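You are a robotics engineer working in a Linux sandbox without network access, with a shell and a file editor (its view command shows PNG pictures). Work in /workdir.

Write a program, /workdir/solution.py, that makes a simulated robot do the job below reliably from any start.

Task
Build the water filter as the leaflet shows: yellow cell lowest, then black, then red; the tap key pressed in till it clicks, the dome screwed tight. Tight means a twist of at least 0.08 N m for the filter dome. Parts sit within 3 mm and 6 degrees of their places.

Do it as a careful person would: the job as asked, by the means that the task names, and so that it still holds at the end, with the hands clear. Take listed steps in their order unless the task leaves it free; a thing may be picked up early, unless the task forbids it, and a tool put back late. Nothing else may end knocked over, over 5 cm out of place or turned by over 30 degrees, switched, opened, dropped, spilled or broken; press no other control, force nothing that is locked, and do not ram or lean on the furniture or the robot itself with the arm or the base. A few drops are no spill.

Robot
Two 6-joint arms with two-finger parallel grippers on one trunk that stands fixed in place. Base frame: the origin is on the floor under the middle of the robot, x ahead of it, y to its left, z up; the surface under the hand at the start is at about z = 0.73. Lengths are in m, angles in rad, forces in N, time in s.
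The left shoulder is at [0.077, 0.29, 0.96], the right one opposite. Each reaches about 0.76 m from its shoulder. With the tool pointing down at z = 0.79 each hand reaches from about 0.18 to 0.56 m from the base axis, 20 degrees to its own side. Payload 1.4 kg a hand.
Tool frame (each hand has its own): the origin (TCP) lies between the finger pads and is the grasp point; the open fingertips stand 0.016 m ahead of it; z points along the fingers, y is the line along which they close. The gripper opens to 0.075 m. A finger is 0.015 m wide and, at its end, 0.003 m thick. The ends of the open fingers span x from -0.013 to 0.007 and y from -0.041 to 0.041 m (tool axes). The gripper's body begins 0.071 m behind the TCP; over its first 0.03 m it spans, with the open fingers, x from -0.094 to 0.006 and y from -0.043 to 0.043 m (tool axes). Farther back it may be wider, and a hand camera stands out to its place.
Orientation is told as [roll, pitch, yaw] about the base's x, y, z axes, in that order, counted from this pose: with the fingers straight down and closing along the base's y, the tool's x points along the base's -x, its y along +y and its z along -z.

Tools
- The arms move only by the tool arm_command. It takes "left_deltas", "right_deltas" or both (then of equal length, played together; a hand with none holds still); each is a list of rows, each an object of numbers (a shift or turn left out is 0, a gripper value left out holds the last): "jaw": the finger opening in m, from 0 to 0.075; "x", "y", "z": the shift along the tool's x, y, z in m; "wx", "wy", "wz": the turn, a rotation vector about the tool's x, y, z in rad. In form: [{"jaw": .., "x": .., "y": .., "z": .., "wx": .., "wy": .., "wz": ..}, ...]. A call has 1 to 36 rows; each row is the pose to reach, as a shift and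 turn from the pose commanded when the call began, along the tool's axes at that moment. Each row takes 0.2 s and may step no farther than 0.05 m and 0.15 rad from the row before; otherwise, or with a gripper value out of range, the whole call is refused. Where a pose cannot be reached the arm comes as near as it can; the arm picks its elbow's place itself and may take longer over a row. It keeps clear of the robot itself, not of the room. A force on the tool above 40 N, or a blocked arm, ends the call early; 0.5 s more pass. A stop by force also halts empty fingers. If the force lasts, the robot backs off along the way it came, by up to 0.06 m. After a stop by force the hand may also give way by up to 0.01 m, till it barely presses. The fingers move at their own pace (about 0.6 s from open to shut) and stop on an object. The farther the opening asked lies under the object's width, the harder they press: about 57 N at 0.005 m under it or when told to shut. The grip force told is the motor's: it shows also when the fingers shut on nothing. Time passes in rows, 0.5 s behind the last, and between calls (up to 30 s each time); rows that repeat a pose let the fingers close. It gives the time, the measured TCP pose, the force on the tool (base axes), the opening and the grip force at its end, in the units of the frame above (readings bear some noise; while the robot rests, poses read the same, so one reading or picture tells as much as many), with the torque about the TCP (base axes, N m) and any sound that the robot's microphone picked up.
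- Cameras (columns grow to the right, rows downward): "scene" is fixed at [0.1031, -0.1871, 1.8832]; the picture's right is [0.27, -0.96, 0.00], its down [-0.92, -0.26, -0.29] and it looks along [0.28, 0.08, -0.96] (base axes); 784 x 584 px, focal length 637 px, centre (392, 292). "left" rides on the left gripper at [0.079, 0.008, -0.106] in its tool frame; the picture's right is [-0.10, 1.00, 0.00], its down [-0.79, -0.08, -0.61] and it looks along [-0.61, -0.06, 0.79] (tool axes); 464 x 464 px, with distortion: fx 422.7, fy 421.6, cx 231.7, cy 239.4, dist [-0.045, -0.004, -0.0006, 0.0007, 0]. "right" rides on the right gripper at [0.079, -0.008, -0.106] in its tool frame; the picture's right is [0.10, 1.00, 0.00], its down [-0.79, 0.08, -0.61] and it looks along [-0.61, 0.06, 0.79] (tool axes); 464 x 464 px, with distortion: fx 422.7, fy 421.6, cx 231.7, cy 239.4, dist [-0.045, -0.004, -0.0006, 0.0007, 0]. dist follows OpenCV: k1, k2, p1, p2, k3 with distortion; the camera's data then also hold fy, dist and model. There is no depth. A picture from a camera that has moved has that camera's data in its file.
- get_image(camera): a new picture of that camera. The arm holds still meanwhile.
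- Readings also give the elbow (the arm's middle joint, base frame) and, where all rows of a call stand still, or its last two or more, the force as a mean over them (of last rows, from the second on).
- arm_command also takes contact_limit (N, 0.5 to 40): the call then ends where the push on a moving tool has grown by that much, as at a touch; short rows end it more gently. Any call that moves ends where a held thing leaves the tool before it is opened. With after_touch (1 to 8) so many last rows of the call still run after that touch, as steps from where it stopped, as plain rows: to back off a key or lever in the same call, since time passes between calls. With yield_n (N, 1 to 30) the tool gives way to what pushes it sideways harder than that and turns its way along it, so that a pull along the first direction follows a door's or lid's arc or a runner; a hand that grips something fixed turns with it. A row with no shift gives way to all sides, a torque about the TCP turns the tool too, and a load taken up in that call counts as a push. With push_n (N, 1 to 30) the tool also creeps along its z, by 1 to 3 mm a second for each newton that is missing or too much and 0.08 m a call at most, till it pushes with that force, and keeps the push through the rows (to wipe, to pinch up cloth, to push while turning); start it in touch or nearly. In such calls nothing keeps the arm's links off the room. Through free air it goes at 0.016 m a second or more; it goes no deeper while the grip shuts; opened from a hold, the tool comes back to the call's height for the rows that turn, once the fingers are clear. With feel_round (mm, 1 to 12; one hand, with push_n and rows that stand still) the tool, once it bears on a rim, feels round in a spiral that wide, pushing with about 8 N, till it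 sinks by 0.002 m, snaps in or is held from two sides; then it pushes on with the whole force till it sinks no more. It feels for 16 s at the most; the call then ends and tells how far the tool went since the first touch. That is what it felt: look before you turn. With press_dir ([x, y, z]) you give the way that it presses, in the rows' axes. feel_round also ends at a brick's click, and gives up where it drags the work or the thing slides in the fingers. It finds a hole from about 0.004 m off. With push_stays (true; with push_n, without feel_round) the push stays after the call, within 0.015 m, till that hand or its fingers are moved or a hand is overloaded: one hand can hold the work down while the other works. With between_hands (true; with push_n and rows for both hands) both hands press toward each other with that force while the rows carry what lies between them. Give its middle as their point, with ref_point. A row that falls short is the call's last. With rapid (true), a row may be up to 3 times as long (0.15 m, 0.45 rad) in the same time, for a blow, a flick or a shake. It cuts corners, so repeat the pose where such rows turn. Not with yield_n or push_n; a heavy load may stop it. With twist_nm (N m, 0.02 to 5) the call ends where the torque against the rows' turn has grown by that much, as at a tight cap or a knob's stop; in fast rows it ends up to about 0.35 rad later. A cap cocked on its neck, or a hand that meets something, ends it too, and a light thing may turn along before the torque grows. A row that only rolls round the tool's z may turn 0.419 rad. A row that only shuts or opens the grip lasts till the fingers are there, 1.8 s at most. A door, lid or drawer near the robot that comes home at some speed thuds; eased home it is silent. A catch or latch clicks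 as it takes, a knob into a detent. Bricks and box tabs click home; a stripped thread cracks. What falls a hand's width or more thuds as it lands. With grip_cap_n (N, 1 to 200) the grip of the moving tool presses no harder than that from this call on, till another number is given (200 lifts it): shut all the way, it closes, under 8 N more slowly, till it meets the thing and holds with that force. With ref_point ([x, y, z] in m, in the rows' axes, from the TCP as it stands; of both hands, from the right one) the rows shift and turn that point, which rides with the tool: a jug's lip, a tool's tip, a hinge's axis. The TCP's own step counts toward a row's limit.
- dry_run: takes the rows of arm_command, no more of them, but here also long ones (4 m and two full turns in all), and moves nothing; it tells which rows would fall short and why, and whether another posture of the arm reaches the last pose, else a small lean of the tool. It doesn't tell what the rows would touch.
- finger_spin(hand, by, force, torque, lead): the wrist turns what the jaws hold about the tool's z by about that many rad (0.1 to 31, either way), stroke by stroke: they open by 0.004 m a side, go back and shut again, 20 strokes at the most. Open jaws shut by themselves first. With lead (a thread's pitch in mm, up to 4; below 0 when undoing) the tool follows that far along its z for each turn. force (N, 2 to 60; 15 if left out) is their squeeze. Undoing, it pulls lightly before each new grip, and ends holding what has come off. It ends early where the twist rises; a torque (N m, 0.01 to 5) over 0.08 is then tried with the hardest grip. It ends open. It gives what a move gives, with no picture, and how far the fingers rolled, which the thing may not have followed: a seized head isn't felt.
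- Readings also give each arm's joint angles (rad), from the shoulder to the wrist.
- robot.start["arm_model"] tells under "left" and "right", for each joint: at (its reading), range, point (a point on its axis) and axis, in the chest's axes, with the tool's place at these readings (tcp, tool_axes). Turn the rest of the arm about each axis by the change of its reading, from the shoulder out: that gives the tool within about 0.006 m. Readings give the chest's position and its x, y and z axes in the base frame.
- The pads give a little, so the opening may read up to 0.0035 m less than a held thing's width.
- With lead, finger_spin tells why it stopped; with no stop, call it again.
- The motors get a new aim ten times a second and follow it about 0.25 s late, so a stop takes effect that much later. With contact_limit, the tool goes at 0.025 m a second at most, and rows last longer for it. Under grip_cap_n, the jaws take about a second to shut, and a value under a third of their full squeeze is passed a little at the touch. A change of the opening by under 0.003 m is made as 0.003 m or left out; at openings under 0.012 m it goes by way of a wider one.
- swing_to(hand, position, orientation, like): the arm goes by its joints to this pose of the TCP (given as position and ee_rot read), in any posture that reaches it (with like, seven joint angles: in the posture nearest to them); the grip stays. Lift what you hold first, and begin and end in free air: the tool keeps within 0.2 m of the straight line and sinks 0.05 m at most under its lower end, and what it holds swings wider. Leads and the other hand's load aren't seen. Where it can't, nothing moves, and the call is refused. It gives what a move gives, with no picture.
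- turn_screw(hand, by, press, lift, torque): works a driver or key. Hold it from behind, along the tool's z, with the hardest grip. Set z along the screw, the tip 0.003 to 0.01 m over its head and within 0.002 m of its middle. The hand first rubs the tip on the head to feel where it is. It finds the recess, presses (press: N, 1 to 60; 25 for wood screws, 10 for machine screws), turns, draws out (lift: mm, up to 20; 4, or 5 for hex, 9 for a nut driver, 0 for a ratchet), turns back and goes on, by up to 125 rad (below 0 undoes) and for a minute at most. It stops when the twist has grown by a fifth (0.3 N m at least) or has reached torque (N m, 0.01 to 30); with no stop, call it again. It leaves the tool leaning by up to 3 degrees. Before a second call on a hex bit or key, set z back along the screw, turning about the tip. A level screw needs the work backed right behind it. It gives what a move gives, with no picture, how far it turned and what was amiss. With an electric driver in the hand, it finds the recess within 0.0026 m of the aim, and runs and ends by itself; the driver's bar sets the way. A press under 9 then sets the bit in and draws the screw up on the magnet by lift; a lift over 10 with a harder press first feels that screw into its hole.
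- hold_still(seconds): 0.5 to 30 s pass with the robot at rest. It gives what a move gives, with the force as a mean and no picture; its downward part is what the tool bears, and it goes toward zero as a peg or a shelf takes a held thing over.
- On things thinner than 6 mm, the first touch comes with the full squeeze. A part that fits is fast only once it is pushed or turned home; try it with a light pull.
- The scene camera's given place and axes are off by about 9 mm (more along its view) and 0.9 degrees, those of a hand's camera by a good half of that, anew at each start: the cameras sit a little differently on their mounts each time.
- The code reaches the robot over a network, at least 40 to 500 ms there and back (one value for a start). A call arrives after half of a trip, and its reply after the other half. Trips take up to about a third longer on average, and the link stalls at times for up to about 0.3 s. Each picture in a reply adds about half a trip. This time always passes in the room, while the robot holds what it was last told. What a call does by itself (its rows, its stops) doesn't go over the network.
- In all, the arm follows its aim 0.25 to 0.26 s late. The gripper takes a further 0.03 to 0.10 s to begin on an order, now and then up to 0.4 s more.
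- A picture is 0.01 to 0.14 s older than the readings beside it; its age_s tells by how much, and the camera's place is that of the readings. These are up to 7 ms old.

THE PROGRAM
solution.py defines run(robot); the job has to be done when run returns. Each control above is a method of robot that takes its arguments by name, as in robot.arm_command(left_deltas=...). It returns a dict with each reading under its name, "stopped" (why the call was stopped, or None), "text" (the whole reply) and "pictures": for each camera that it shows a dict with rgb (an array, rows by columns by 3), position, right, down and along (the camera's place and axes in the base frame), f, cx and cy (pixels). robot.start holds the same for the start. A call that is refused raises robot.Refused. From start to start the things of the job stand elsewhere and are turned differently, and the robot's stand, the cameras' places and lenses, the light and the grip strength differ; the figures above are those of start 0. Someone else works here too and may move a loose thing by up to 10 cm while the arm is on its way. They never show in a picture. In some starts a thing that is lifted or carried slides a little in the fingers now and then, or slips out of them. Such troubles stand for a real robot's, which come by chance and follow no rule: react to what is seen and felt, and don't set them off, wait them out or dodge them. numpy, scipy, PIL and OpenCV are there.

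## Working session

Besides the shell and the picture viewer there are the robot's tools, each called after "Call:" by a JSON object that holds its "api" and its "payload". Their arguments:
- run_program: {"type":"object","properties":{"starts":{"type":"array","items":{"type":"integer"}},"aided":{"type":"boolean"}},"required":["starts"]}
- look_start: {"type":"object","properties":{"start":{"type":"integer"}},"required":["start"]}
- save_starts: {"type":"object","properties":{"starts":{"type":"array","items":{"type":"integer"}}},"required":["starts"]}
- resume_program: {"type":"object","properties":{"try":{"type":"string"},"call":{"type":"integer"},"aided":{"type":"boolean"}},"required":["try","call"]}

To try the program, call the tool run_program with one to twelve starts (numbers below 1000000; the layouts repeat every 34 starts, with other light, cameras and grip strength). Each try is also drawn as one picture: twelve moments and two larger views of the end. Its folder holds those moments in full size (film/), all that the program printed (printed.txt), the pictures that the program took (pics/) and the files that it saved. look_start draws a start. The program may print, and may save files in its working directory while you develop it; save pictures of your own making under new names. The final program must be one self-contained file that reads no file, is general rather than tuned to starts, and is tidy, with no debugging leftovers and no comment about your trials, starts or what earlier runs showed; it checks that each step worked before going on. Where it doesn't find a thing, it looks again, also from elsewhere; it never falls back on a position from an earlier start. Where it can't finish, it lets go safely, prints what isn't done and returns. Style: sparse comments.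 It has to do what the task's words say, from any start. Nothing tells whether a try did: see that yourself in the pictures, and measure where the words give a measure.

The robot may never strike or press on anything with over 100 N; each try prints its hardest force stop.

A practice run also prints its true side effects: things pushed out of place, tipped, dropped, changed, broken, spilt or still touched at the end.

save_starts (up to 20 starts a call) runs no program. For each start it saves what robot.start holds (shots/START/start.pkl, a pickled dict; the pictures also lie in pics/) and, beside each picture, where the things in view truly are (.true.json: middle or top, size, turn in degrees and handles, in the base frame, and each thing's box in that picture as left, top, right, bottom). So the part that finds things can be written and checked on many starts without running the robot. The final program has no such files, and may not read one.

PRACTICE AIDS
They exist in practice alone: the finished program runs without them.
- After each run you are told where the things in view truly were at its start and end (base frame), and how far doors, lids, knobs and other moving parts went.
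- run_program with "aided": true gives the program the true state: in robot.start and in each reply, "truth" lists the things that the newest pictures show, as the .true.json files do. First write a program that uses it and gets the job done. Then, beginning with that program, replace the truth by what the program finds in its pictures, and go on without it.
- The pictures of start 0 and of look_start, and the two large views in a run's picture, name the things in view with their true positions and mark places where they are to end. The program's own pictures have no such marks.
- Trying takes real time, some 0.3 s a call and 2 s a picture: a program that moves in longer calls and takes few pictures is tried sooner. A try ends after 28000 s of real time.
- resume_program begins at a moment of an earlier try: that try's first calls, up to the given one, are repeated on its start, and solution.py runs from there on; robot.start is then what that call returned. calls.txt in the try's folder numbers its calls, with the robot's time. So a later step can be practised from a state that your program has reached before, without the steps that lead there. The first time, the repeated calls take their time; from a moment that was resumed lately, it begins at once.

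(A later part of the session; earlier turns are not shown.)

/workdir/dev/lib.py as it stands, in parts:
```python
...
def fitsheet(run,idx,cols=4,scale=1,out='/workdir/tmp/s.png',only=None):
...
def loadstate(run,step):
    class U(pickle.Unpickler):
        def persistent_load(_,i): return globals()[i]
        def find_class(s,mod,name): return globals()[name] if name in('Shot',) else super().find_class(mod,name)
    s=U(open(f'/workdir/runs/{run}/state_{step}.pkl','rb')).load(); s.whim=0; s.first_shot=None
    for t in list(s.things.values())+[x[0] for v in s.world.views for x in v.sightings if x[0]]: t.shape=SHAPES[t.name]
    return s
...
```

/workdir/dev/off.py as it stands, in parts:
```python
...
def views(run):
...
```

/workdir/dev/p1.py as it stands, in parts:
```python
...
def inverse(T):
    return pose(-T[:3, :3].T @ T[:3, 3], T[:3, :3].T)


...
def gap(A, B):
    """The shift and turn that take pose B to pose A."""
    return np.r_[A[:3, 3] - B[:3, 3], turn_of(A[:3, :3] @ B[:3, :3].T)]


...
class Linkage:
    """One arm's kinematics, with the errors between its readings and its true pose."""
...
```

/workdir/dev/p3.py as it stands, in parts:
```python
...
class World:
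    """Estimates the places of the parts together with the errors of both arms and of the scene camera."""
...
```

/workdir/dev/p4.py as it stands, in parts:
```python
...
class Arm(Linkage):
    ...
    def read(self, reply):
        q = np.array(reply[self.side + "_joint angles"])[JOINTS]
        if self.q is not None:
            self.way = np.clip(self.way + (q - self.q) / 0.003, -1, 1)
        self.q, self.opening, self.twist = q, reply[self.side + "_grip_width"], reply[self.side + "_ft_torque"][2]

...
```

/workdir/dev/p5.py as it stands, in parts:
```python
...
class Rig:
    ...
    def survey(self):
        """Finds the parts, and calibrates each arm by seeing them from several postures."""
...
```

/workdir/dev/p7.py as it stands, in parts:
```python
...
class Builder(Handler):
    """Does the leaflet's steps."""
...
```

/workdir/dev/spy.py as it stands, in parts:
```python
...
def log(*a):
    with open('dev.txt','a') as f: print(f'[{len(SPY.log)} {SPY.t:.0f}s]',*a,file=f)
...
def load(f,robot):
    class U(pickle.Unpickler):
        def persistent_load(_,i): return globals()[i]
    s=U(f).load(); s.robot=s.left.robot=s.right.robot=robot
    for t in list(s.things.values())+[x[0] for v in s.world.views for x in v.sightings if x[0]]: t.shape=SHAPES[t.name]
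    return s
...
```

```bash
cd /workdir; sed -n 124,172p dev/p2.py; cat dev/p5.py
```

```text
        [(75.2, 20.7), (71.1, 19), (75.2, 8), (71.2, 12.8), (25, 12.9), (21, 26.1), (25, 26.4)]),
    "sleeve": Shape(
        [("white", 17.3, 24.6, 52.4, 65), ("glass", 17.3, 20.6, 0, 52.4)],
        [(24.5, 64.9), (24.5, 52.4), (17.2, 63.7), (20.75, 2.8)], [(20.45, 4, 20.45, 50), (24.5, 54, 24.5, 64)]),
    **{colour: cell(colour) for colour in CELLS},
    "dome": Shape(
        [("blue", 0, 29, 0, 20.7), ("white", 0, 29, 20.7, 38), ("white", 0, 26.3, 38, 46),
         ("white", 0, 19, 46, 53.5), ("white", 0, 10, 53.5, 57.6)],
        [(29, 0.3), (29.15, 21.3)], [(29, 2, 29, 21), (28.4, 24, 28.2, 36)], cap=(28.2, 37.2, 22)),
    "ring": Shape(
        [("glass", 66.5, 70, 0, 85), ("blue", 69.9, 70.3, 68, 77.7)],
        [(69.8, 0), (66.6, 0.1), (70, 84.6), (66.7, 84.8), (70.2, 68), (70.2, 77.7)], [(70, 2, 70, 65)]),
    "lid": Shape(
        [("white", 0, 66, 0, 8), ("white", 0, 73.5, 8, 11.5), ("white", 0, 48, 11.5, 15), ("white", 0, 22, 15, 18.5),
         ("blue", 0, 11.3, 18.5, 28), ("blue", 0, 12.5, 28, 36), ("blue", 0, 10.5, 36, 39)],
        [(73.5, 11.5), (73.4, 7.5), (10.8, 18.5), (12.9, 35.6), (10, 38.7)], [(10.9, 20, 12.5, 34)]),
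}
FINGER_OUTLINE = np.array([(-48.9, 2.2, -33.4), (-15.8, 0.1, 3.8), (-5.1, 0.2, 16.3), (5.5, 0.1, 16),
                           (6.2, 2.9, 15.6), (6.1, 7.7, -11.3), (6.9, 24.3, -53)])
FINGER_TIP = [*FINGER_OUTLINE[1:6], (6, 0, -11), (-29, 1, -11), (-24, 7, -11)]
FINGER_ROOT = [(6, 0, -11), (6, 7.7, -11), (-29, 1, -11), (-24, 7, -11), (7, 24.3, -53), (7, 24, -71), (7, 2, -71),
               (-80, 3, -68), (-70, 22, -68)]
RACK = np.array([(10, y, z) for y in (-70, 70) for z in (-67, -90)]) * MM


def on_fingers(corners, opening):
    """Corners of one finger, in millimetres from its pad, on both fingers in the tool's frame."""
    return [(np.array(corners) + Y * opening / MM / 2) * [1, side, 1] for side in (-1, 1)]


# ---------------------------------------------------------------- pictures

def ramp(value, nothing, full):
    return np.clip((value - nothing) / (full - nothing), 0, 1)


def sample(image, pixels):
    pixels = pixels.astype(np.float32)
    return cv2.remap(image, pixels[..., 0], pixels[..., 1], cv2.INTER_LINEAR)


class Match:
    """Where a shape was found in a picture, how well it fits, and what that says about its pose."""

    def __init__(self, T, edges=0.0, colour=0.0, shown=0.0, evidence=None, doubt=None):
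        self.pose, self.edges, self.colour, self.shown = T, edges, colour, shown
        self.evidence, self.doubt = evidence, doubt
        self.quality = (edges + colour) / 2


# ---------------------------------------------------------------- looking and reaching

class Rig:
    """Both arms and their cameras, with what is known of the room."""

    def __init__(self, robot):
        self.robot, self.rng = robot, np.random.default_rng(0)
        self.left, self.right = self.arms = [Arm(robot, side) for side in ("left", "right")]
        self.left.other, self.right.other = self.right, self.left
        scene = robot.start["pictures"]["scene"]
        u, _, v = np.linalg.svd(np.c_[scene["right"], scene["down"], scene["along"]])
        self.world = World(self.arms, pose(scene["position"], u @ v))
        self.things = self.world.things
        self.margin, self.whim, self.built = 0.03, 0, []
        self.let_go_at = self.first_shot = None
        self.parking = {arm: self.out_of_view(arm) for arm in self.arms}

    def out_of_view(self, arm):
        """A posture on the arm's own side in which it hides little of the work top from the scene camera."""
        ready = np.array([0, -0.15, 1.85, 1.35, math.pi / 2, 0])
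        postures = ready + self.rng.uniform([-0.9, -0.9, -0.8, -0.8, 0, 0], [0.1, 0.2, 0.9, 0.1, 0, 0], (500, 6))
        room = self.room(arm, alone=True)
        x, _, z = room.body.centres(postures)[:, Body.WRIST].T
        postures = postures[(room.clearance(postures) > 0.04) & (x > 0.15) & (abs(z - 1.29) < 0.15)]
        eye = self.world.scene[:3, 3]
        top = np.array(list(itertools.product(np.arange(0.26, 0.68, 0.05), np.arange(-0.44, 0.5, 0.05), [0.77])))
        balls = room.body.centres(postures) - eye
        passing = (balls ** 2).sum(2)[..., None] - (balls @ unit(top - eye).T) ** 2
        hidden = (passing < (room.body.radii[:, None] + 0.02) ** 2).any(1)
        return postures[np.argmin(hidden.mean(1) + 0.025 * norm(postures - ready))]

    def room(self, arm, **options):
        return Room(self.world, arm, **{"held": arm.held, **options})

    def travel(self, arm, goal, **options):
        """Takes a free way to a posture. Fingers that are to open wait with it while they are near something."""
        if goal is None:
            raise Unreachable
        room = self.room(arm, **options)
        postures = paced(arm, room.route(goal, self.margin, self.rng))
        legs = [(arm.jaw, postures)]
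        if arm.jaw > arm.opening + 3 * MM and (cramped := (room.clearance([arm.q, *postures]) > 0.01).argmax()):
            legs = [(arm.opening, postures[:cramped]), (arm.jaw, postures[cramped:] + [goal] * 2)]
        for jaw, leg in legs:
            arm.jaw = jaw
            if arm.follow(leg):
                raise Failed("the arm was stopped on its way")
        arm.offset = np.zeros(3)

    def park(self, arm):
        if abs(self.parking[arm] - arm.q).max() > 0.1:
            self.travel(arm, self.parking[arm], wary=True)

    def snap(self, arm=None):
        """A new picture from an arm's camera or the scene camera, with the fingers masked."""
        name = arm.side if arm else "scene"
        picture = self.robot.get_image(camera=name)["pictures"][name]
        view = View(arm, arm.q.copy(), arm.way.copy()) if arm else View()
        shot = Shot(picture, self.world.camera(view)[0])
        if arm:
            if arm.opening > 0.06 and not arm.held and self.world.finger_sightings(arm) < 4:
                self.world.see_fingers(shot, view, arm.opening)
            shot.mask_fingers(shot.camera @ inverse(arm.mount()), arm.opening)
        for other in self.arms:
            if other is not arm:
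                body = Body(other, other.opening)
                shot.mask_balls(body.centres(other.q[None])[0][~body.tips], body.radii[~body.tips])
                if shot.depth(other.pose[:3, 3]) > 0.1:
                    shot.mask_fingers(other.pose, other.opening, own=False)
        return shot, view

    def observe(self, arm=None, skip=()):
        shot, view = self.snap(arm)
        return shot, view, self.world.recognise_all(shot, view, skip)

    def view(self, arm, point, distances, liking, count=500, margin=0.02):
        """Moves a free hand to the best-liked posture from which its camera sees the point beside the fingertips."""
        sight = unit(arm.camera_rest[:3, :3] @ [0, -0.2, 1])
        azimuth = math.atan2(point[1] - 0.3 * arm.sign, point[0] - 0.06)
        arm.jaw, options = WIDE, []
        for _ in range(count):
            yaw, pitch, roll = self.rng.uniform([-1.5, -0.6, -0.3], [1.5, 0.8, 0.3])
            R = aim(azimuth + yaw, pitch) @ turn(X * roll)
            T = pose(point - R @ (arm.camera_rest[:3, 3] + sight * self.rng.uniform(*distances)), R)
            if (q := arm.solve(T, 0.15)) is not None:
                options.append((liking(q, apply(T, arm.camera_rest[:3, 3])) - 0.3 * norm(q - arm.q), q))
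        if options:
            free = self.room(arm, wary=True).clearance([q for _, q in options]) > max(self.margin + 0.005, margin)
            options = sorted(itertools.compress(options, free), key=lambda option: -option[0])
        for _, q in options[:12:4]:
            with contextlib.suppress(Failed):
                return self.travel(arm, q, wary=True)
        raise Failed("no place to look from")

    def survey(self):
        """Finds the parts, and calibrates each arm by seeing them from several postures."""
        for arm in self.arms:
            self.park(arm)
        self.world.discover(*self.snap())
        for arm in self.arms:
            visited = []

            def novelty(q, eye):
                return min([norm((q - other) * [0.5, 0.5, 0.5, 1, 1, 1]) for other in visited], default=0)

            for offset in (0.3, 0.33, 0.18, 0.18, 0.02, 0.02, 0.0):
                shot, view, _ = self.observe(arm)
                self.world.discover(shot, view)
                visited.append(arm.q)
                point = np.r_[self.world.middle + [-0.04, offset * arm.sign], 0.78]
                with contextlib.suppress(Failed):
                    self.view(arm, point, (0.25, 0.38), novelty, 300)
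            self.observe(arm)
            self.park(arm)
        self.margin = 0.015
        for name in SHAPES:
            if name not in self.things or not self.things[name].close_looks:
                if not self.locate(name) and name == "tank":
                    raise Missing(name)

    def review(self):
        """Checks in a scene picture that the loose parts are where they were, and finds those that aren't."""
        for arm in self.arms:
            self.park(arm)
        shot, view, matches = self.observe()
        lost = {name: self.things.pop(name) for name, thing in list(self.things.items())
                if name not in [*matches, "tank", *self.built] and shot.in_view(thing.shape, thing.pose) > 0.5}
        self.world.discover(shot, view)
        for name, thing in lost.items():
            thing.close_looks = 0
            self.things.setdefault(name, thing)
        return shot, view, matches

    def look_at(self, point, unlike=None, steep=0.8):
        """Brings a free hand's camera close to a point, if need be so that it sees it along another line of sight."""
        screens = [(t.shape, t.pose) for t in self.things.values() if norm(t.middle - point) > 0.01]
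        around = point + 0.018 * np.array([X, -X, Y, -Y]) + 0.005 * Z

        def liking(q, eye):
            sight = unit(point - eye)
            return (4 * min(-sight[2] - steep, 0) + 5 * unhidden(around, eye, screens).mean()
                    + (0 if unlike is None else 4 * min(norm(sight - unlike), 0.7)))

        free = sorted((arm for arm in self.arms if not arm.held), key=lambda arm: -arm.sign * point[1])
        for distances, arm in itertools.product(((0.19, 0.28), (0.28, 0.42)), free):
            with contextlib.suppress(Failed):
                self.park(arm.other)
                self.view(arm, point, distances, liking)
                return arm
        raise Failed("no place to look from")

    def watch(self, arm, point):
        """Brings the free arm's camera to where it sees a point from the side, past the other arm."""
        body = Body(arm.other, arm.other.opening)
        balls = body.centres(arm.other.q[None])[0][~body.tips]

        def liking(q, eye):
            past = (cdist(np.linspace(eye, point, 12), balls) - body.radii[~body.tips]).min()
            return 40 * min(past, 0.05) - 3 * abs(unit(eye - point)[2] - 0.45)

        self.view(arm, point, (0.26, 0.34), liking, 900, 0.045)

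    def inspect(self, name, place):
        """Looks closely for a part around a place, however it lies, till a look from another side bears it out."""
        self.things.pop(name, None)
        sight = None
        for _ in range(4):
            shot, view, matches = self.observe(self.look_at(place, sight))
            seen = matches.get(name)
            if seen and seen.edges > 0.75:
                return True
            rival, anyhow = self.world.search(shot, view, name, place)
            if seen and seen.quality > rival.quality - 0.04:
                return True
            if convincing(rival):
                self.world.adopt(shot, view, name, rival, anyhow)
                place = self.things[name].middle
            elif name not in self.things:
                break
            sight = unit(place - shot.camera[:3, 3])
        self.things.pop(name, None)
        return False

    def locate(self, name, hint=None):
        """A loose part as seen from close by; looks wider and wider while it isn't found."""
        shot, view, _ = self.review()
        self.first_shot = self.first_shot or shot
        if name in self.things and self.things[name].close_looks:
            return self.things[name]
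        places = [self.things[name].middle] if name in self.things else []
        for place in shot.changes(self.first_shot, SHAPES[name]):
            if self.world.on_top(place) and all(norm(place - other) > 0.06 for other in places):
                places.append(place)
        likeliest = self.world.seek(shot, view, name, self.world.spots())
        guesses = [hint] * (hint is not None) + ([likeliest.pose[:3, 3]] if likeliest.colour > 0.2 else [])
        grid = [self.world.middle + [ahead, aside]
                for ahead in (-0.14, 0.02, 0.16) for aside in (-0.46, -0.3, -0.14, 0, 0.16, 0.32)]
        grid.sort(key=lambda spot: norm(spot - [*guesses, self.world.middle][0][:2]))
        for place in places[:3] + [np.r_[spot[:2], BOARD] for spot in guesses + grid]:
            with contextlib.suppress(Failed):
                if self.inspect(name, place):
                    return self.things[name]
        return None
```

```bash
cd /workdir; cat dev/lib.py; cat dev/spy.py; cat dev/x11.py; ls runs/027_start311 runs/025_start311; head -80 runs/027_start311/dev.txt
```

```text
import sys,os,pickle,json,glob,time
os.environ['OMP_NUM_THREADS']='1'; os.environ['OPENBLAS_NUM_THREADS']='1'
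sys.path.insert(0,'/workdir/dev')
for _f in sorted(glob.glob('/workdir/dev/p[0-9].py')): exec(compile(open(_f).read(),_f,'exec'))
from sheet import sheet
np.set_printoptions(precision=4,suppress=True,linewidth=170); cv2.setNumThreads(1)
SHORT={'filter tank':'tank','tap key':'key','mineral stone case':'case','filter deck':'deck','cartridge sleeve':'sleeve','sand cell':'yellow','charcoal cell':'black','resin cell':'red','filter dome':'dome','tank ring':'ring','tank lid':'lid','teak board':'board'}
def camof(pic):
    U,_,V=np.linalg.svd(np.stack([pic['right'],pic['down'],pic['along']],1)); return pose(pic['position'],U@V)
def draw(shot,rgb,items,scale=1):
    im=np.clip(rgb[:,:,::-1]*min(2.,235/np.percentile(rgb,99.5)),0,255).astype(np.uint8); im=cv2.resize(im,None,fx=scale,fy=scale,interpolation=cv2.INTER_CUBIC)
    for k in cv2.findContours(cv2.resize(shot.masked,im.shape[1::-1]),cv2.RETR_LIST,cv2.CHAIN_APPROX_SIMPLE)[0]: cv2.polylines(im,[k],True,(160,0,160))
    for shape,T,txt in items:
        if T is None: continue
        _,u,_,ok=shot.outline(shape,T)
        for p in u[ok&shot.in_picture(u)]: cv2.circle(im,tuple((((p+.5)*scale-.5)*8).astype(int).tolist()),5,(0,255,0),-1,cv2.LINE_AA,3)
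        c=shot.pixels(T[:3,3])*scale
        if abs(c).max()<3000: cv2.putText(im,txt,tuple(c.astype(int).tolist()),0,.4,(0,255,255),1)
    return im
IDX=[0,1,3,4,5,6]
def logviews(run):
    s,L=pickle.load(open(f'/workdir/runs/{run}/log.pkl','rb')); last=dict(s); V=[]; way={h:np.zeros(6) for h in('left','right')}; TT={}
    for l in [s]+L:
        for t in l.get('truth',[]):
            if t['name'] in SHORT: TT.setdefault(SHORT[t['name']],t)
    for i,l in enumerate(L):
        if 't' in l:
            for h in way:
                d=(np.array(l[h+'_joint angles'])-last[h+'_joint angles'])[IDX]; way[h]=np.clip(way[h]+d/.004,-1,1)
        last.update(l); TT.update({SHORT[t['name']]:t for t in l.get('truth',[]) if t['name'] in SHORT})
        for c,p in l.get('pictures',{}).items():
            v=dict(i=i,cam=c,pic=p,tag=l.get('tag'),truth=dict(TT))
            if c!='scene': v.update(q=np.array(last[c+'_joint angles'])[IDX],way=way[c].copy(),w=last[c+'_grip_width'])
            V.append(v)
    return s,V
def replay(run,h):
    s,L=pickle.load(open(f'/workdir/runs/{run}/log.pkl','rb')); K=Linkage(h)
    P=lambda o:pose(o[h+'_position'],Rotation.from_euler('xyz',o[h+'_ee_rot']).as_matrix()@FINGERS_DOWN); T=P(s); out=[]
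    for i,l in enumerate(L):
        if l['call']=='arm_command' and h+'_deltas' in l['args']:
            rows=[T@pose([r[c] for c in 'xyz'],turn([r['w'+c] for c in 'xyz'])) for r in l['args'][h+'_deltas']]; T=P(l) if l['stopped'] else rows[-1]
            out.append(dict(i=i,tag=l['tag'],cmd=np.array([K.solve_nominal(r) for r in rows]),q=K.solve_nominal(P(l)),l=l))
    return out
def fitsheet(run,idx,cols=4,scale=1,out='/workdir/tmp/s.png',only=None):
    s,L=pickle.load(open(f'/workdir/runs/{run}/log.pkl','rb')); F=pickle.load(open(f'/workdir/runs/{run}/fits.pkl','rb')); ims=[]
    for i in idx:
        cam,p=next(iter(L[i]['pictures'].items())); sh=Shot(p,np.eye(4)); it=[]; txt=[]
        for f in F:
            if f[0]==i and f[1] and (not only or f[1] in only):
                sh.masked=np.unpackbits(f[7])[:sh.masked.size].reshape(sh.masked.shape); it.append((SHAPES[f[1]],f[2],'')); txt.append('%s %.2f %.2f %.2f'%(f[1],*f[3:6]))
        im=draw(sh,p['rgb'],it,scale)
        if cam=='scene': im=cv2.resize(im[int(100*scale):int(564*scale),int(120*scale):int(584*scale)],(round(464*scale),)*2)
        else: im=im[::-1,::-1].copy()
        for k,t in enumerate([f'{i} {cam} {L[i]["tag"]}']+txt): cv2.putText(im,t,(3,12+12*k),0,.4,(0,255,255),1)
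        ims.append(im)
    while len(ims)%cols: ims.append(ims[0]*0)
    if os.path.exists(out): os.remove(out)
    cv2.imwrite(out,np.vstack([np.hstack(ims[k:k+cols]) for k in range(0,len(ims),cols)]))
def pics(run,tag=None):
    s,L=pickle.load(open(f'/workdir/runs/{run}/log.pkl','rb')); return [i for i,l in enumerate(L) if l.get('pictures') and (tag is None or l['tag']==tag)]
def loadstate(run,step):
    class U(pickle.Unpickler):
        def persistent_load(_,i): return globals()[i]
        def find_class(s,mod,name): return globals()[name] if name in('Shot',) else super().find_class(mod,name)
    s=U(open(f'/workdir/runs/{run}/state_{step}.pkl','rb')).load(); s.whim=0; s.first_shot=None
    for t in list(s.things.values())+[x[0] for v in s.world.views for x in v.sightings if x[0]]: t.shape=SHAPES[t.name]
    return s
_LOGS={}
def goto(b,run,i):
    "sets the arms to the readings before call i and lets get_image return that call's picture"
    if run not in _LOGS: _LOGS[run]=pickle.load(open(f'/workdir/runs/{run}/log.pkl','rb'))
    s,L=_LOGS[run]
    for l in L[max(0,i-12):i]:
        if 't' in l:
            for a in b.arms: a.read(l)
    class R:
        def get_image(s,camera): return L[i]
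    b.robot=R(); cam=next(iter(L[i]['pictures'])); T={}
    for l in [s]+L[:i+1]: T.update({SHORT[t['name']]:t for t in l.get('truth',[]) if t['name'] in SHORT})
    return {'left':b.left,'right':b.right,'scene':None}[cam],T

# ======== development only
import pickle, time, traceback
np.set_printoptions(precision=4, suppress=True, linewidth=170)
SHORT={'filter tank':'tank','tap key':'key','mineral stone case':'case','filter deck':'deck','cartridge sleeve':'sleeve','sand cell':'yellow','charcoal cell':'black','resin cell':'red','filter dome':'dome','tank ring':'ring','tank lid':'lid','teak board':'board'}
class Spy:
    def __init__(s,r): s.r=r; s.start=r.start; s.Refused=r.Refused; s.log=[]; s.tag=''; s.truth={}; s.fits=[]; s.t=0; s.eat(r.start)
    def eat(s,o): s.truth.update({SHORT[t['name']]:t for t in o.get('truth',[]) if t['name'] in SHORT}); s.t=o.get('t',s.t)
    def __getattr__(s,n):
        def f(**k):
            o=getattr(s.r,n)(**k); s.log.append(dict(o,call=n,tag=s.tag,args=k)); s.eat(o)
            if o.get('stopped'): log('   [stop]',o['stopped'])
            for l in o.get('text','').split('\n'):
                if 'sound' in l or 'heard' in l or 'out of reach' in l: log('   [txt]',l)
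            return o
        return f
SPY=None
def log(*a):
    with open('dev.txt','a') as f: print(f'[{len(SPY.log)} {SPY.t:.0f}s]',*a,file=f)
def mm(v): return (np.asarray(v)*1e3).round(1)
_init=Shot.__init__
def _i(self,*a): _init(self,*a); self.index=len(SPY.log)-1
Shot.__init__=_i
_find=Shot.find
def _f(self,shape,*a,**k):
    m=_find(self,shape,*a,**k)
    if m.pose is not None and m.shown>.1: SPY.fits.append((self.index,next((n for n,s in SHAPES.items() if s is shape),None),inverse(self.camera)@m.pose,m.edges,m.colour,m.shown,self.camera,np.packbits(self.masked>0)))
    return m
Shot.find=_f
def spied(f):
    def run(robot):
        global SPY
        SPY=Spy(robot)
        try: f(SPY)
        except Exception: log(traceback.format_exc()[-900:])
        finally: pickle.dump((robot.start,SPY.log),open('log.pkl','wb')); pickle.dump(SPY.fits,open('fits.pkl','wb')); pickle.dump(FOLLOW,open('follow.pkl','wb')); print('cpu',round(time.process_time()))
    return run
FOLLOW=[]
_fo=Arm.follow
def _follow(self,postures,push=np.zeros(6),**k):
    q0=self.q.copy(); r=_fo(self,postures,push,**k)
    FOLLOW.append(dict(side=self.side,q0=q0,P=np.array(postures),q=self.q.copy(),drive=self.drive.copy(),push=np.array(push),held=self.held and self.held.name,stop=r,i=len(SPY.log)-1)); return r
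Arm.follow=_follow
def rel(a,b): return mm(gap(a,b))
def wrap(cls,name,after=None,before=None):
    f=getattr(cls,name)
    def g(self,*a,**k):
        c=before(self,*a,**k) if before else None
        try: r=f(self,*a,**k)
        except Failed as e:
            if not getattr(e,'told',0): e.told=1; log('  FAIL in',name,':',e,'@',[x.name+':%d'%x.lineno for x in traceback.extract_tb(e.__traceback__) if x.name!='g'][:4])
            raise
        if after: after(self,r,c,*a,**k)
        return r
    setattr(cls,name,g)
def tru(n):
    t=SPY.truth; return (mm(np.array(t[n]['centre'])-t['tank']['centre']-[.019,0,0]).round().astype(int).tolist(),t[n]['tilt'],t[n]['yaw']) if n in t else None
def save(s,n):
    r=s.robot; s.first_shot=s.robot=s.left.robot=s.right.robot=None; import copyreg,io
    class P(pickle.Pickler):
        def persistent_id(_,o): return o.__name__ if isinstance(o,type) and globals().get(o.__name__) is o and o.__name__ in('Builder','Arm','World','Thing','View','Shape') else None
    with open(f'state_{n}.pkl','wb') as f: P(f).dump(s)
    s.robot=s.left.robot=s.right.robot=r
def load(f,robot):
    class U(pickle.Unpickler):
        def persistent_load(_,i): return globals()[i]
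    s=U(f).load(); s.robot=s.left.robot=s.right.robot=robot
    for t in list(s.things.values())+[x[0] for v in s.world.views for x in v.sightings if x[0]]: t.shape=SHAPES[t.name]
    return s
def _tag(s,n): SPY.tag=n; log('==',n); save(s,n)
wrap(Builder,'do_step',before=_tag)
wrap(Builder,'fit')
wrap(Builder,'survey',lambda s,r,c:log('survey missing',[n for n in SHAPES if n not in s.things or not s.things[n].close_looks]))
wrap(Builder,'inspect',lambda s,r,c,n,p:log(' inspect',n,p.round(3),r,r and ('tilt %.0f'%math.degrees(tilt_of(s.things[n].pose)),mm(s.things[n].middle-s.things['tank'].pose[:3,3]-.0625*Z)),tru(n)))
wrap(Builder,'pick',lambda s,r,c,t,a,h,S,lift=0:log(' pick',t.name,a.side,'awk %.2f w %.1f/%.1f'%(h.awkward/.6,a.grip*1e3,a.opening*1e3),rel(a.held.pose,inverse(h.hand))[[0,2,4]]))
wrap(Builder,'gauge',lambda s,r,c,a,*cs:(r==0 or a.held.assumed is not c[0] and r<2 or norm(gap(a.held.pose,c[1])[:3])>.0015) and log('  gauge',r,'SLID' if a.held.assumed is not c[0] and r<2 else '',rel(a.held.pose,c[1])),before=lambda s,a,*cs:(a.held.assumed,a.held.pose))
wrap(Builder,'stroke',lambda s,r,c,a,h,sp,p:log('  stroke',a.side,r,'F %.1f was proud %.1f'%(p,s.proud('dome')*1e3),s.twists[c:],[SPY.truth[n]['yaw'] for n in('dome','deck','tank')],SPY.truth['dome']['centre'][2]),before=lambda s,*a:len(s.twists))
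wrap(Builder,'tighten',lambda s,r,c:log(' tightened proud %.1f'%(s.proud('dome')*1e3),tru('dome')))
wrap(Builder,'enter',lambda s,r,c,a,m,d,ra,l,t:log(' enter lean',l,'depth',mm(d),'short',mm(r),rel(a.pose@a.held.pose,m)[[0,1,3,4]]))
wrap(Builder,'press_key',lambda s,r,c,a,S:log(' press',r,rel(a.pose@a.held.pose,s.seat('key')@S),FOLLOW[-2]['push'][2]))
wrap(Builder,'check',lambda s,r,c,n,cs:log(' check',n,r,n in s.things and rel(s.things[n].pose,s.seat(n))[:5],'true',tru(n)))
wrap(Builder,'put_down',lambda s,r,c,a:log(' put down',c,s.things[c].middle.round(3),'tilt %.2f'%tilt_of(s.things[c].pose)),before=lambda s,a:a.held.name)
wrap(Builder,'shove',lambda s,r,c,t:log(' shoved',t.name,c,tru(t.name)),before=lambda s,t:tru(t.name))
wrap(Builder,'hand_over',lambda s,r,c,g,h:log(' handed over w %.1f'%(g.other.grip*1e3),rel(g.other.held.pose,inverse(h.hand))))
def _off(s,n): return mm(s.things[n].middle-s.things['tank'].middle)[:2]
wrap(Builder,'lid_astray',lambda s,r,c:log(' astray %.1f'%(r*1e3),'looks',[s.things[n].close_looks for n in('tank','ring','lid')],'lid',_off(s,'lid'),tru('lid')[0],'ring',_off(s,'ring'),tru('ring')[0]))
_bd=Builder.build
def _bd2(s):
    try: _bd(s)
    except Failed: raise
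    except Exception: log(traceback.format_exc()[-900:]); raise
Builder.build=_bd2
_run=run
run=spied(_run)

# ======== test: the survey alone; at most 4 inspections a part
class Stop(BaseException): pass
def _b(s):
    s.survey(); save(s,'key')
    t=SPY.truth
    log('end',[(n,mm(s.things[n].middle-s.things['tank'].pose[:3,3]-.0625*Z-np.array(tru(n)[0])/1e3).round().tolist()) for n in s.things if n!='tank' and n in t and norm(s.things[n].middle-s.things['tank'].pose[:3,3]-.0625*Z-np.array(tru(n)[0])/1e3)>.006])
Builder.build=_b
_in=Builder.inspect; CNT={}
def _in2(s,n,p):
    CNT[n]=CNT.get(n,0)+1
    return CNT[n]<=3 and _in(s,n,p)
Builder.inspect=_in2
wrap(World,'adopt',lambda s,r,c,sh,v,n,m,a=False:log('  adopt',n,v.arm and v.arm.side,'%.2f %.2f %.2f'%(m.edges,m.colour,m.shown),s.things[n].middle.round(3),'true',n in SPY.truth and SPY.truth[n]['centre']))
runs/025_start311:
calls.txt
dev.txt
film
film.png
fits.pkl
follow.pkl
log.pkl
pics
printed.txt
solution.py
state_key.pkl

runs/027_start311:
calls.txt
dev.txt
film
film.png
fits.pkl
follow.pkl
log.pkl
pics
printed.txt
solution.py
state_black.pkl
state_case.pkl
state_deck.pkl
state_dome.pkl
state_key.pkl
state_lid.pkl
state_red.pkl
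state_ring.pkl
state_sleeve.pkl
state_yellow.pkl
[35 96s] survey missing []
[35 96s] == key
[38 102s]   FAIL in pick : the key is not where it was @ ['pick:1574']
[47 126s]  inspect key [ 0.56  -0.211  0.752] True ('tilt 108', array([  72.9, -210.6,  -52.4])) ([71, -214, -52], 108, -74.0)
[54 168s]  pick key right awk 0.00 w 12.5/12.5 [1.1 0.7 5.5]
[70 192s]  handed over w 6.8 [ -0.1   0.   -0.3  -5.1   2.4 -13.7]
[77 206s]  enter lean 0 depth 9.5 short -0.2 [-0.7 -0.4 -2.8  2.1]
[81 212s]    [txt] heard: snap
[82 213s]  press True [-0.1  0.5  0.1  0.7  5.4 -3.4] -12.5
[90 222s]  check key True [  0.    1.7   1.1 -44.1 -17. ] true ([-100, 0, 0], 1, 89.0)
[90 222s] == case
[99 239s]  pick case left awk 0.38 w 12.5/12.5 [-0.3 -0.3  4.4]
[107 253s]  enter lean 0 depth 3.5 short -0.7 [-0.9  0.1 -1.2  2.6]
[110 258s]  check case True [-0.2  0.  -1.3  0.3  2.3] true ([-1, 0, -17], 0, -7.0)
[110 258s] == deck
[117 272s]  pick deck left awk 0.38 w 48.6/48.6 [-0.9  0.2  3. ]
[131 298s]  enter lean 0 depth 8.0 short 0.0 [ 0.1 -0.6  4.5  5.6]
[134 301s]  check deck True [ 1.1 -0.8  0.5  0.5  4.4] true ([1, 0, 68], 0, -106.0)
[134 301s] == sleeve
[143 320s]  pick sleeve left awk 0.50 w 47.9/47.9 [1.7 0.4 9.2]
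[152 337s]  enter lean 0 depth 52.3 short 0.4 [-2.3  0.7  4.3  6. ]
[155 341s]  check sleeve True [-0.7  0.5  1.   1.   5.1] true ([1, 0, 62], 0, 131.0)
[155 341s] == yellow
[162 356s]  pick yellow right awk 0.75 w 31.2/31.2 [-1.6  0.5 -6.3]
[172 378s]  enter lean 0 depth 6.0 short -0.8 [ -0.3  -3.  -13.9   5.5]
[175 381s]  check yellow True [-0.6 -0.5 40.   0.  -0. ] true ([0, 1, 44], 0, -70.0)
[175 381s] == black
[184 401s]  pick black right awk 0.75 w 31.2/31.2 [-0.   0.8 -3. ]
[194 421s]  enter lean 0 depth 7.4 short -0.9 [-2.2 -1.1 -2.7  9.8]
[197 424s]  check black True [ 0.8  1.  20.   0.   0. ] true ([0, -1, 64], 0, -5.0)
[197 424s] == red
[206 443s]  pick red right awk 0.50 w 31.5/31.5 [-1.2 -0.8  1.4]
[214 457s]  enter lean 0 depth 5.7 short -0.6 [ -0.3  -0.  -10.1  -1.1]
[217 460s]  check red True [ -2.8  -2.3   2.2 -28.1  31.1] true ([-1, 1, 84], 0, -48.0)
[217 460s] == dome
[225 478s]  pick dome right awk 0.50 w 56.6/56.6 [-0.4  1.1 -1.1]
[235 498s]  enter lean 0 depth 13.7 short -0.2 [ 0.7  0.2 -4.3  5.2]
[238 501s]  check dome True [ -1.6  -3.3   6.1  12.9 -10.6] true ([1, 0, 110], 0, 87.0)
[252 528s]   stroke right False F 7.0 was proud 6.0 [0.01, 0.04, 0.05, 0.08, 0.04, 0.06, 0.03] [-19.0, -106.0, -90.0] 0.913
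[265 551s]   stroke right False F 7.0 was proud 4.9 [0.01, 0.02, 0.03, 0.01, 0.08, 0.03, 0.04] [-123.0, -106.0, -90.0] 0.912
[279 575s]   stroke right False F 7.0 was proud 4.3 [0.04, 0.03, 0.04, 0.07, 0.03, 0.03, 0.02] [132.0, -107.0, -90.0] 0.911
[295 603s]   stroke right False F 7.0 was proud 3.4 [0.01, 0.06, 0.02, 0.07, 0.05, 0.05, 0.04] [26.0, -106.0, -90.0] 0.91
[310 629s]   stroke right False F 7.0 was proud 2.6 [0.06, 0.02, 0.05, 0.07, 0.05, -0.01, 0.01] [-79.0, -106.0, -90.0] 0.909
[325 655s]   stroke right False F 7.6 was proud 1.6 [0.01, 0.02, 0.06, 0.02, 0.06, -0.01, 0.02] [176.0, -106.0, -90.0] 0.909
[339 679s]   stroke right False F 8.5 was proud 0.9 [0.05, 0.0, 0.01, 0.01, 0.04, 0.0, 0.04] [71.0, -107.0, -90.0] 0.908
[350 698s]   stroke right True F 8.5 was proud -0.4 [0.05, 0.15, 0.29] [27.0, -122.0, -90.0] 0.907
[352 702s]  tightened proud -0.5 ([0, 1, 103], 0, 27.0)
[352 702s] == ring
[360 718s]  pick ring left awk 0.75 w 3.8/3.8 [-0.8 -0.6 -1.1]
[361 718s]   gauge 1  [  2.5   0.5  -2.7 -13.9   2.8  -3. ]
[373 748s]  enter lean 0 depth 7.7 short 0.1 [ 0.2  0.4 10.   7.1]
[376 751s]  check ring True [-0.4  1.8  0.2 -0.6 -1.2] true ([0, 3, 110], 0, 75.0)
[376 751s] == lid
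[384 770s]  pick lid right awk 0.62 w 23.9/23.9 [-1.3 -0.1 -4.5]
[397 796s]  enter lean 0 depth 8.0 short 0.4 [  1.4  -1.1 -11.3   5.7]
[400 799s]  check lid True [  0.4   1.6   0.2 -22.3 -14.8] true ([1, 1, 164], 0, -41.0)
[407 812s]  astray 1.4 looks [2, 2, 2] lid [0.7 1.2] [1, 1, 164] ring [-0.3  0.4] [0, 1, 110]
```

```bash
cd /workdir; cat dev/rep.py; cat > tmp/g1.py <<'E'
exec(open('/workdir/dev/lib.py').read())
run=sys.argv[1]
s,L=pickle.load(open(f'runs/{run}/log.pkl','rb')); F=pickle.load(open(f'runs/{run}/fits.pkl','rb'))
for i,l in enumerate(L[:50]):
    if l.get('pictures'):
        cam=next(iter(l['pictures']))
        print(i,cam,' '.join('%s(%.2f %.2f %.2f)'%(f[1],*f[3:6]) for f in F if f[0]==i))
        for f in F:
            if f[0]==i and f[1] is None:
                K=Linkage(cam); print('    finger mount', (gap(inverse(f[2]),K.camera_rest)*1e3).round(1))
b=loadstate(run,'key')
for a in b.arms: print(a.side,(a.errors*1e3).round(1))
E
python tmp/g1.py 027_start311
```

```text
# state(run,n): replays a run's own solution.py on its logged replies until call n+1 is asked for (or the method `until` is entered after n calls); returns the Builder in today's classes
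import types,io,copy
class _Halt(BaseException): pass
def state(run,n,until=None):
    f=f'/workdir/tmp/st_{run}_{n}_{until}.pkl'
    if not os.path.exists(f):
        start,L=pickle.load(open(f'/workdir/runs/{run}/log.pkl','rb')); cwd=os.getcwd(); os.makedirs('/workdir/tmp/rep',exist_ok=True); os.chdir('/workdir/tmp/rep')
        m=types.ModuleType('old'); sys.modules['old']=m; exec(compile(open(f'/workdir/runs/{run}/solution.py').read(),'old','exec'),m.__dict__); B=[]
        class R:
            Refused=type('Refused',(Exception,),{}); i=0
            def __getattr__(s,name):
                def g(**k):
                    if s.i>=n: raise _Halt
                    o=L[s.i]; s.i+=1; assert o['call']==name,(s.i,name); return o
                return g
        r=R(); r.start=start; i0=m.Rig.__init__
        def ini(s,*a): B.append(s); i0(s,*a)
        m.Rig.__init__=ini
        if until:
            c,meth=until.split('.'); c=getattr(m,c); g0=getattr(c,meth)
            def g(s,*a,**k):
                if r.i>=n: B[0].halt=(a,k,s); raise _Halt
                return g0(s,*a,**k)
            setattr(c,meth,g)
        m.SPY=m.Spy(r)
        try: m._run(m.SPY)
        except _Halt: pass
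        b=B[0]; b.robot=b.left.robot=b.right.robot=None; os.chdir(cwd); pickle.dump(b,open(f,'wb'))
    class U(pickle.Unpickler):
        def find_class(s,mod,name): return globals()[name] if mod=='old' else super().find_class(mod,name)
    b=U(open(f,'rb')).load()
    for t in list(b.things.values())+[s[0] for v in b.world.views for s in v.sightings if s[0]]+[a.held for a in b.arms if a.held]: t.shape=SHAPES[t.name]
    return b
2 scene tank(0.71 0.97 1.00) key(0.76 0.84 1.00) case(0.95 0.87 1.00) deck(0.69 0.96 1.00) sleeve(0.94 0.82 1.00) yellow(0.89 0.54 1.00) black(0.88 0.59 1.00) red(0.91 0.87 1.00) dome(1.00 0.53 1.00) ring(0.76 0.54 1.00) lid(0.96 0.85 1.00) lid(0.96 0.85 1.00) tank(0.70 0.97 1.00) deck(0.77 0.98 1.00) case(0.95 0.87 1.00) sleeve(0.94 0.82 1.00) red(0.88 0.89 1.00) ring(0.78 0.52 1.00) dome(1.00 0.51 1.00) key(0.70 0.81 1.00) black(0.88 0.60 1.00) yellow(0.89 0.50 1.00)
3 left None(0.99 0.99 0.87) case(0.33 0.44 0.84) sleeve(0.94 0.67 1.00)
    finger mount [-1.3 -1.4  3.1  2.3 -2.3 -3.3]
5 left None(0.99 0.99 0.87) deck(0.92 0.82 0.55) ring(0.68 0.68 0.83) case(0.92 0.61 0.48) sleeve(0.88 0.72 0.91)
    finger mount [-1.3 -1.6  3.1  1.6 -2.8 -4. ]
7 left None(0.99 0.99 0.87) deck(0.45 0.92 0.16) ring(0.65 0.71 0.70) sleeve(0.91 0.97 0.33)
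    finger mount [-1.3 -1.7  3.   1.1 -2.5 -4.5]
9 left None(0.93 0.93 0.87) deck(0.77 0.72 0.95) tank(0.80 0.77 0.70) lid(0.60 0.61 1.00) case(0.90 0.69 1.00) black(0.92 0.19 1.00) yellow(0.78 0.86 0.90) key(0.76 0.46 0.27)
    finger mount [-1.3 -1.7  3.   1.6 -1.9 -4.9]
11 left deck(0.84 0.83 0.83) tank(0.86 0.73 0.69) case(0.94 0.63 1.00) sleeve(0.82 0.89 0.48)
13 left deck(0.90 0.89 0.37) tank(0.83 0.85 0.90) dome(0.99 0.75 0.58) case(0.92 0.71 0.87) black(0.91 0.78 0.58) yellow(0.80 0.82 0.88) key(0.85 0.77 0.48)
15 left tank(0.80 0.77 0.87) lid(0.75 0.25 0.25) dome(0.78 0.30 1.00) case(0.74 0.81 0.26) red(0.85 0.87 0.88) black(0.80 0.42 1.00) yellow(0.80 0.79 1.00) key(0.60 0.54 1.00)
17 left tank(0.81 0.79 0.87) lid(0.58 0.73 0.76) dome(0.60 0.34 0.82) case(0.99 0.89 0.15) black(0.88 0.36 1.00) yellow(0.76 0.88 0.93) key(0.51 0.30 1.00)
19 right None(0.99 0.99 0.87)
    finger mount [-1.3 -2.7  1.8 -6.   1.2 -0.4]
21 right None(0.97 0.97 0.87) deck(0.62 0.51 0.72) tank(0.25 0.38 1.00) lid(0.16 0.08 0.59) ring(0.24 0.18 1.00) dome(0.68 -0.53 0.30) case(0.24 0.12 0.71) sleeve(0.21 0.54 0.73) red(0.44 0.00 0.33) black(0.27 0.11 1.00) key(0.73 0.00 0.26)
    finger mount [-1.4 -2.6  1.9 -5.5  1.5 -0.1]
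23 right None(0.97 0.97 0.87) lid(0.92 0.86 0.65) dome(0.40 0.17 0.81) red(0.82 0.92 1.00) key(0.83 0.87 1.00)
    finger mount [-1.2 -3.   2.  -6.9  0.3 -2. ]
25 right None(0.22 0.22 0.48) tank(0.44 0.85 0.18) dome(0.37 0.14 1.00) key(0.27 0.31 1.00)
    finger mount [  9.5  37.8   3.6 -38.9  11.3  -9.3]
27 right None(0.20 0.20 0.88) deck(0.29 0.59 0.54) tank(0.14 0.44 0.68) ring(0.22 0.05 0.25) case(0.31 0.68 0.58) black(0.32 0.01 0.69)
    finger mount [  7.   11.1  -5.9 -59.5  18.9 -15.1]
29 right None(0.19 0.19 0.87) deck(0.15 0.52 0.64) tank(0.09 0.56 0.98) case(0.23 0.53 1.00) sleeve(0.09 0.47 1.00) black(0.27 0.05 1.00)
    finger mount [  5.8  12.7  -5.1 -56.4  18.  -14.2]
31 right None(0.15 0.15 0.47) deck(0.18 0.49 0.83) tank(0.13 0.42 0.99) ring(0.47 0.50 0.54) case(0.16 0.58 1.00) sleeve(0.09 0.43 0.94) black(0.39 0.42 0.87)
    finger mount [  7.2  30.1  17.8 -35.4   9.4 -11. ]
33 right None(0.18 0.18 0.48) deck(0.16 0.77 0.78) tank(0.13 0.33 0.95) ring(0.15 0.36 0.69) case(0.23 -0.08 1.00) black(0.28 0.09 1.00)
    finger mount [ 17.8  40.2   6.7 -29.1   8.3 -10.5]
35 scene deck(0.78 0.97 1.00) tank(0.70 0.97 1.00) lid(0.97 0.83 1.00) ring(0.77 0.54 1.00) dome(1.00 0.53 1.00) case(0.95 0.87 1.00) sleeve(0.94 0.82 1.00) red(0.88 0.89 1.00) black(0.86 0.58 1.00) yellow(0.88 0.51 1.00) key(0.70 0.83 1.00)
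37 right dome(0.23 0.48 0.36) key(0.23 -0.00 1.00) key(0.23 -0.00 1.00)
40 scene deck(0.77 0.97 1.00) tank(0.69 0.97 1.00) lid(0.97 0.84 1.00) ring(0.77 0.53 1.00) dome(1.00 0.52 1.00) case(0.95 0.87 1.00) sleeve(0.95 0.83 1.00) red(0.88 0.89 1.00) black(0.86 0.60 1.00) yellow(0.88 0.50 1.00) key(0.70 0.82 1.00) key(0.69 0.81 1.00)
42 right None(0.32 0.32 0.63) dome(0.27 0.38 0.83) key(0.78 0.88 1.00)
    finger mount [ -7.1  26.5   4.9 -47.4   6.5  -3.5]
44 right None(0.28 0.28 0.47) dome(0.98 0.80 0.42) key(0.88 0.86 0.74)
    finger mount [ -2.4  38.7 -11.  -47.6  12.6  -5. ]
46 right None(0.20 0.20 0.69) dome(0.87 0.62 0.83) key(0.72 0.89 1.00) key(0.70 0.88 1.00) key(0.75 0.91 1.00)
    finger mount [  7.8  24.4  11.  -45.7   4.9 -15.4]
48 right key(0.85 0.91 0.17)
left [ -2.6   4.8   0.5 -48.8   1.9 -15.6  -3.6   0.6   1.6  -1.8 -13.3  -0.3  -1.1  -1.6   3.2   0.7  -4.9  -3.4   0.   -0.1   0.   -1.4   1.2   0. ]
right [  1.7  -3.2   7.5  18.3  16.6  43.  -23.6  -0.9   0.    7.5 -14.2   1.1   1.8  27.7   2.6 -45.   10.9  -8.1   0.   -0.    0.   -0.5   1.3   0. ]
```

```bash
cd /workdir; cat dev/hook.py; cat > tmp/g2.py <<'E'
exec(open('/workdir/dev/lib.py').read())
run=sys.argv[1]; n=int(sys.argv[2])
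start,L=pickle.load(open(f'runs/{run}/log.pkl','rb'))
class Halt(BaseException): pass
class R:
    Refused=type('Refused',(Exception,),{}); i=0
    def __getattr__(s,name):
        def g(**k):
            if s.i>=n: raise Halt
            o=L[s.i]; s.i+=1; assert o['call']==name,(s.i,name); return o
        return g
r=R(); r.start=start
a0=World.adjust
def adj(s,rounds=6):
    a0(s,rounds)
    if r.i>=19: print(r.i-1,'adjust',(s.arms[1].errors[:18]*1e3).round(0),[t.name if t else None for t,_,_ in s.views[-1].sightings])
World.adjust=adj
b=Builder(r)
try: b.survey()
except Halt: pass
E
python tmp/g2.py 027_start311 26; python - <<'E'
exec(open('/workdir/dev/lib.py').read())
fitsheet('027_start311',[19,21,23,25],cols=2,scale=1.3)
E
```

```text
# hooked(run, install): replays a run's own solution.py on its logged replies; install(module, robot, out) may wrap methods and append to out
import types,copy
def hooked(run,install,n=10**9):
    start,L=pickle.load(open(f'/workdir/runs/{run}/log.pkl','rb')); cwd=os.getcwd(); d=f'/workdir/tmp/rep{os.getpid()}'; os.makedirs(d,exist_ok=True); os.chdir(d)
    m=types.ModuleType('old'); sys.modules['old']=m; exec(compile(open(f'/workdir/runs/{run}/solution.py').read(),'old','exec'),m.__dict__); out=[]
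    class Halt(BaseException): pass
    class R:
        Refused=type('Refused',(Exception,),{}); i=0
        def __getattr__(s,name):
            def g(**k):
                if s.i>=min(n,len(L)): raise Halt
                o=L[s.i]; s.i+=1; assert o['call']==name,(s.i,name); return o
            return g
    r=R(); r.start=start; r.L=L; install(m,r,out); m.SPY=m.Spy(r)
    try: m._run(m.SPY)
    except Halt: pass
    except AssertionError as e: print('diverged',run,e)
    os.chdir(cwd); os.system('rm -rf '+d); return out
def hooked_from(run,step,install,steps=None):
    "replays from the saved state before a step on; install may also replace methods"
    start,L=pickle.load(open(f'/workdir/runs/{run}/log.pkl','rb')); cwd=os.getcwd(); d=f'/workdir/tmp/rep{os.getpid()}'; os.makedirs(d,exist_ok=True); os.chdir(d)
    m=types.ModuleType('old'); sys.modules['old']=m; exec(compile(open(f'/workdir/runs/{run}/solution.py').read(),'old','exec'),m.__dict__); out=[]
    class Halt(BaseException): pass
    class R:
        Refused=type('Refused',(Exception,),{}); i=next(i for i,l in enumerate(L) if l['tag']==step)
        def __getattr__(s,name):
            def g(**k):
                if s.i>=len(L): raise Halt
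                o=L[s.i]; s.i+=1; assert o['call']==name,(s.i,name); return o
            return g
    r=R(); r.start=start; r.L=L; m.SPY=m.Spy(r)
    for l in L[:r.i]: m.SPY.eat(l); m.SPY.log.append(l)
    m.save=lambda *a:None; b=m.load(open(f'/workdir/runs/{run}/state_{step}.pkl','rb'),m.SPY); install(m,r,out)
    try:
        for s in steps or [step]: b.do_step(s)
    except Halt: pass
    except AssertionError as e: print('diverged',run,e)
    os.chdir(cwd); os.system('rm -rf '+d); return out,b
19 adjust [ -4.  -2.   0. -10. -15.   0.   0.   0.   0.   0. -12.   0.  -1.  -2.   2.  -3.   1.   1.] [None]
19 adjust [ -4.  -2.   0. -10. -15.   0.   0.   0.   0.   0. -12.   0.  -1.  -2.   2.  -3.   1.   1.] [None]
21 adjust [ -4.  -2.   0. -10. -15.   0.   0.   0.   0.   0. -12.   0.  -1.  -2.   2.  -4.   1.   1.] [None]
21 adjust [ -0.  17.  12.  91.  38. -67. -16.  -2.  -2.   1.  -6.   1.  -1.  -3.   2.  -7.   1.  -2.] [None, 'deck']
21 adjust [ -0.  18.  12.  90.  37. -67. -16.  -2.  -2.   1.  -6.   1.  -1.  -3.   2.  -7.   1.  -2.] [None, 'deck']
23 adjust [ -0.  18.  12.  90.  37. -68. -16.  -2.  -3.   1.  -6.   1.  -1.  -3.   2.  -7.   1.  -2.] [None]
23 adjust [ 20.  33.  13.  52.  15. -76.  -3.   4.  -5.   5.   0.   4.  -1.  -5.   2. -26.   2.  -9.] [None, 'lid']
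23 adjust [ 14.   6.  10.  10.  23.  10. -19.   1.  -2.   8. -16.   3.   0.   6.   4. -58.  -2.  -5.] [None, 'lid', 'red']
23 adjust [  2.  -3.   7.  18.  17.  43. -24.  -1.   0.   8. -14.   1.   2.  28.   2. -45.  11.  -8.] [None, 'lid', 'red', 'key']
23 adjust [  2.  -3.   7.  18.  17.  43. -24.  -1.   0.   8. -14.   1.   2.  28.   3. -45.  11.  -8.] [None, 'lid', 'red', 'key']
25 adjust [  2.  -3.   7.  18.  17.  43. -24.  -1.   0.   7. -14.   1.   2.  28.   3. -45.  11.  -8.] [None, 'lid', 'red', 'key']
```

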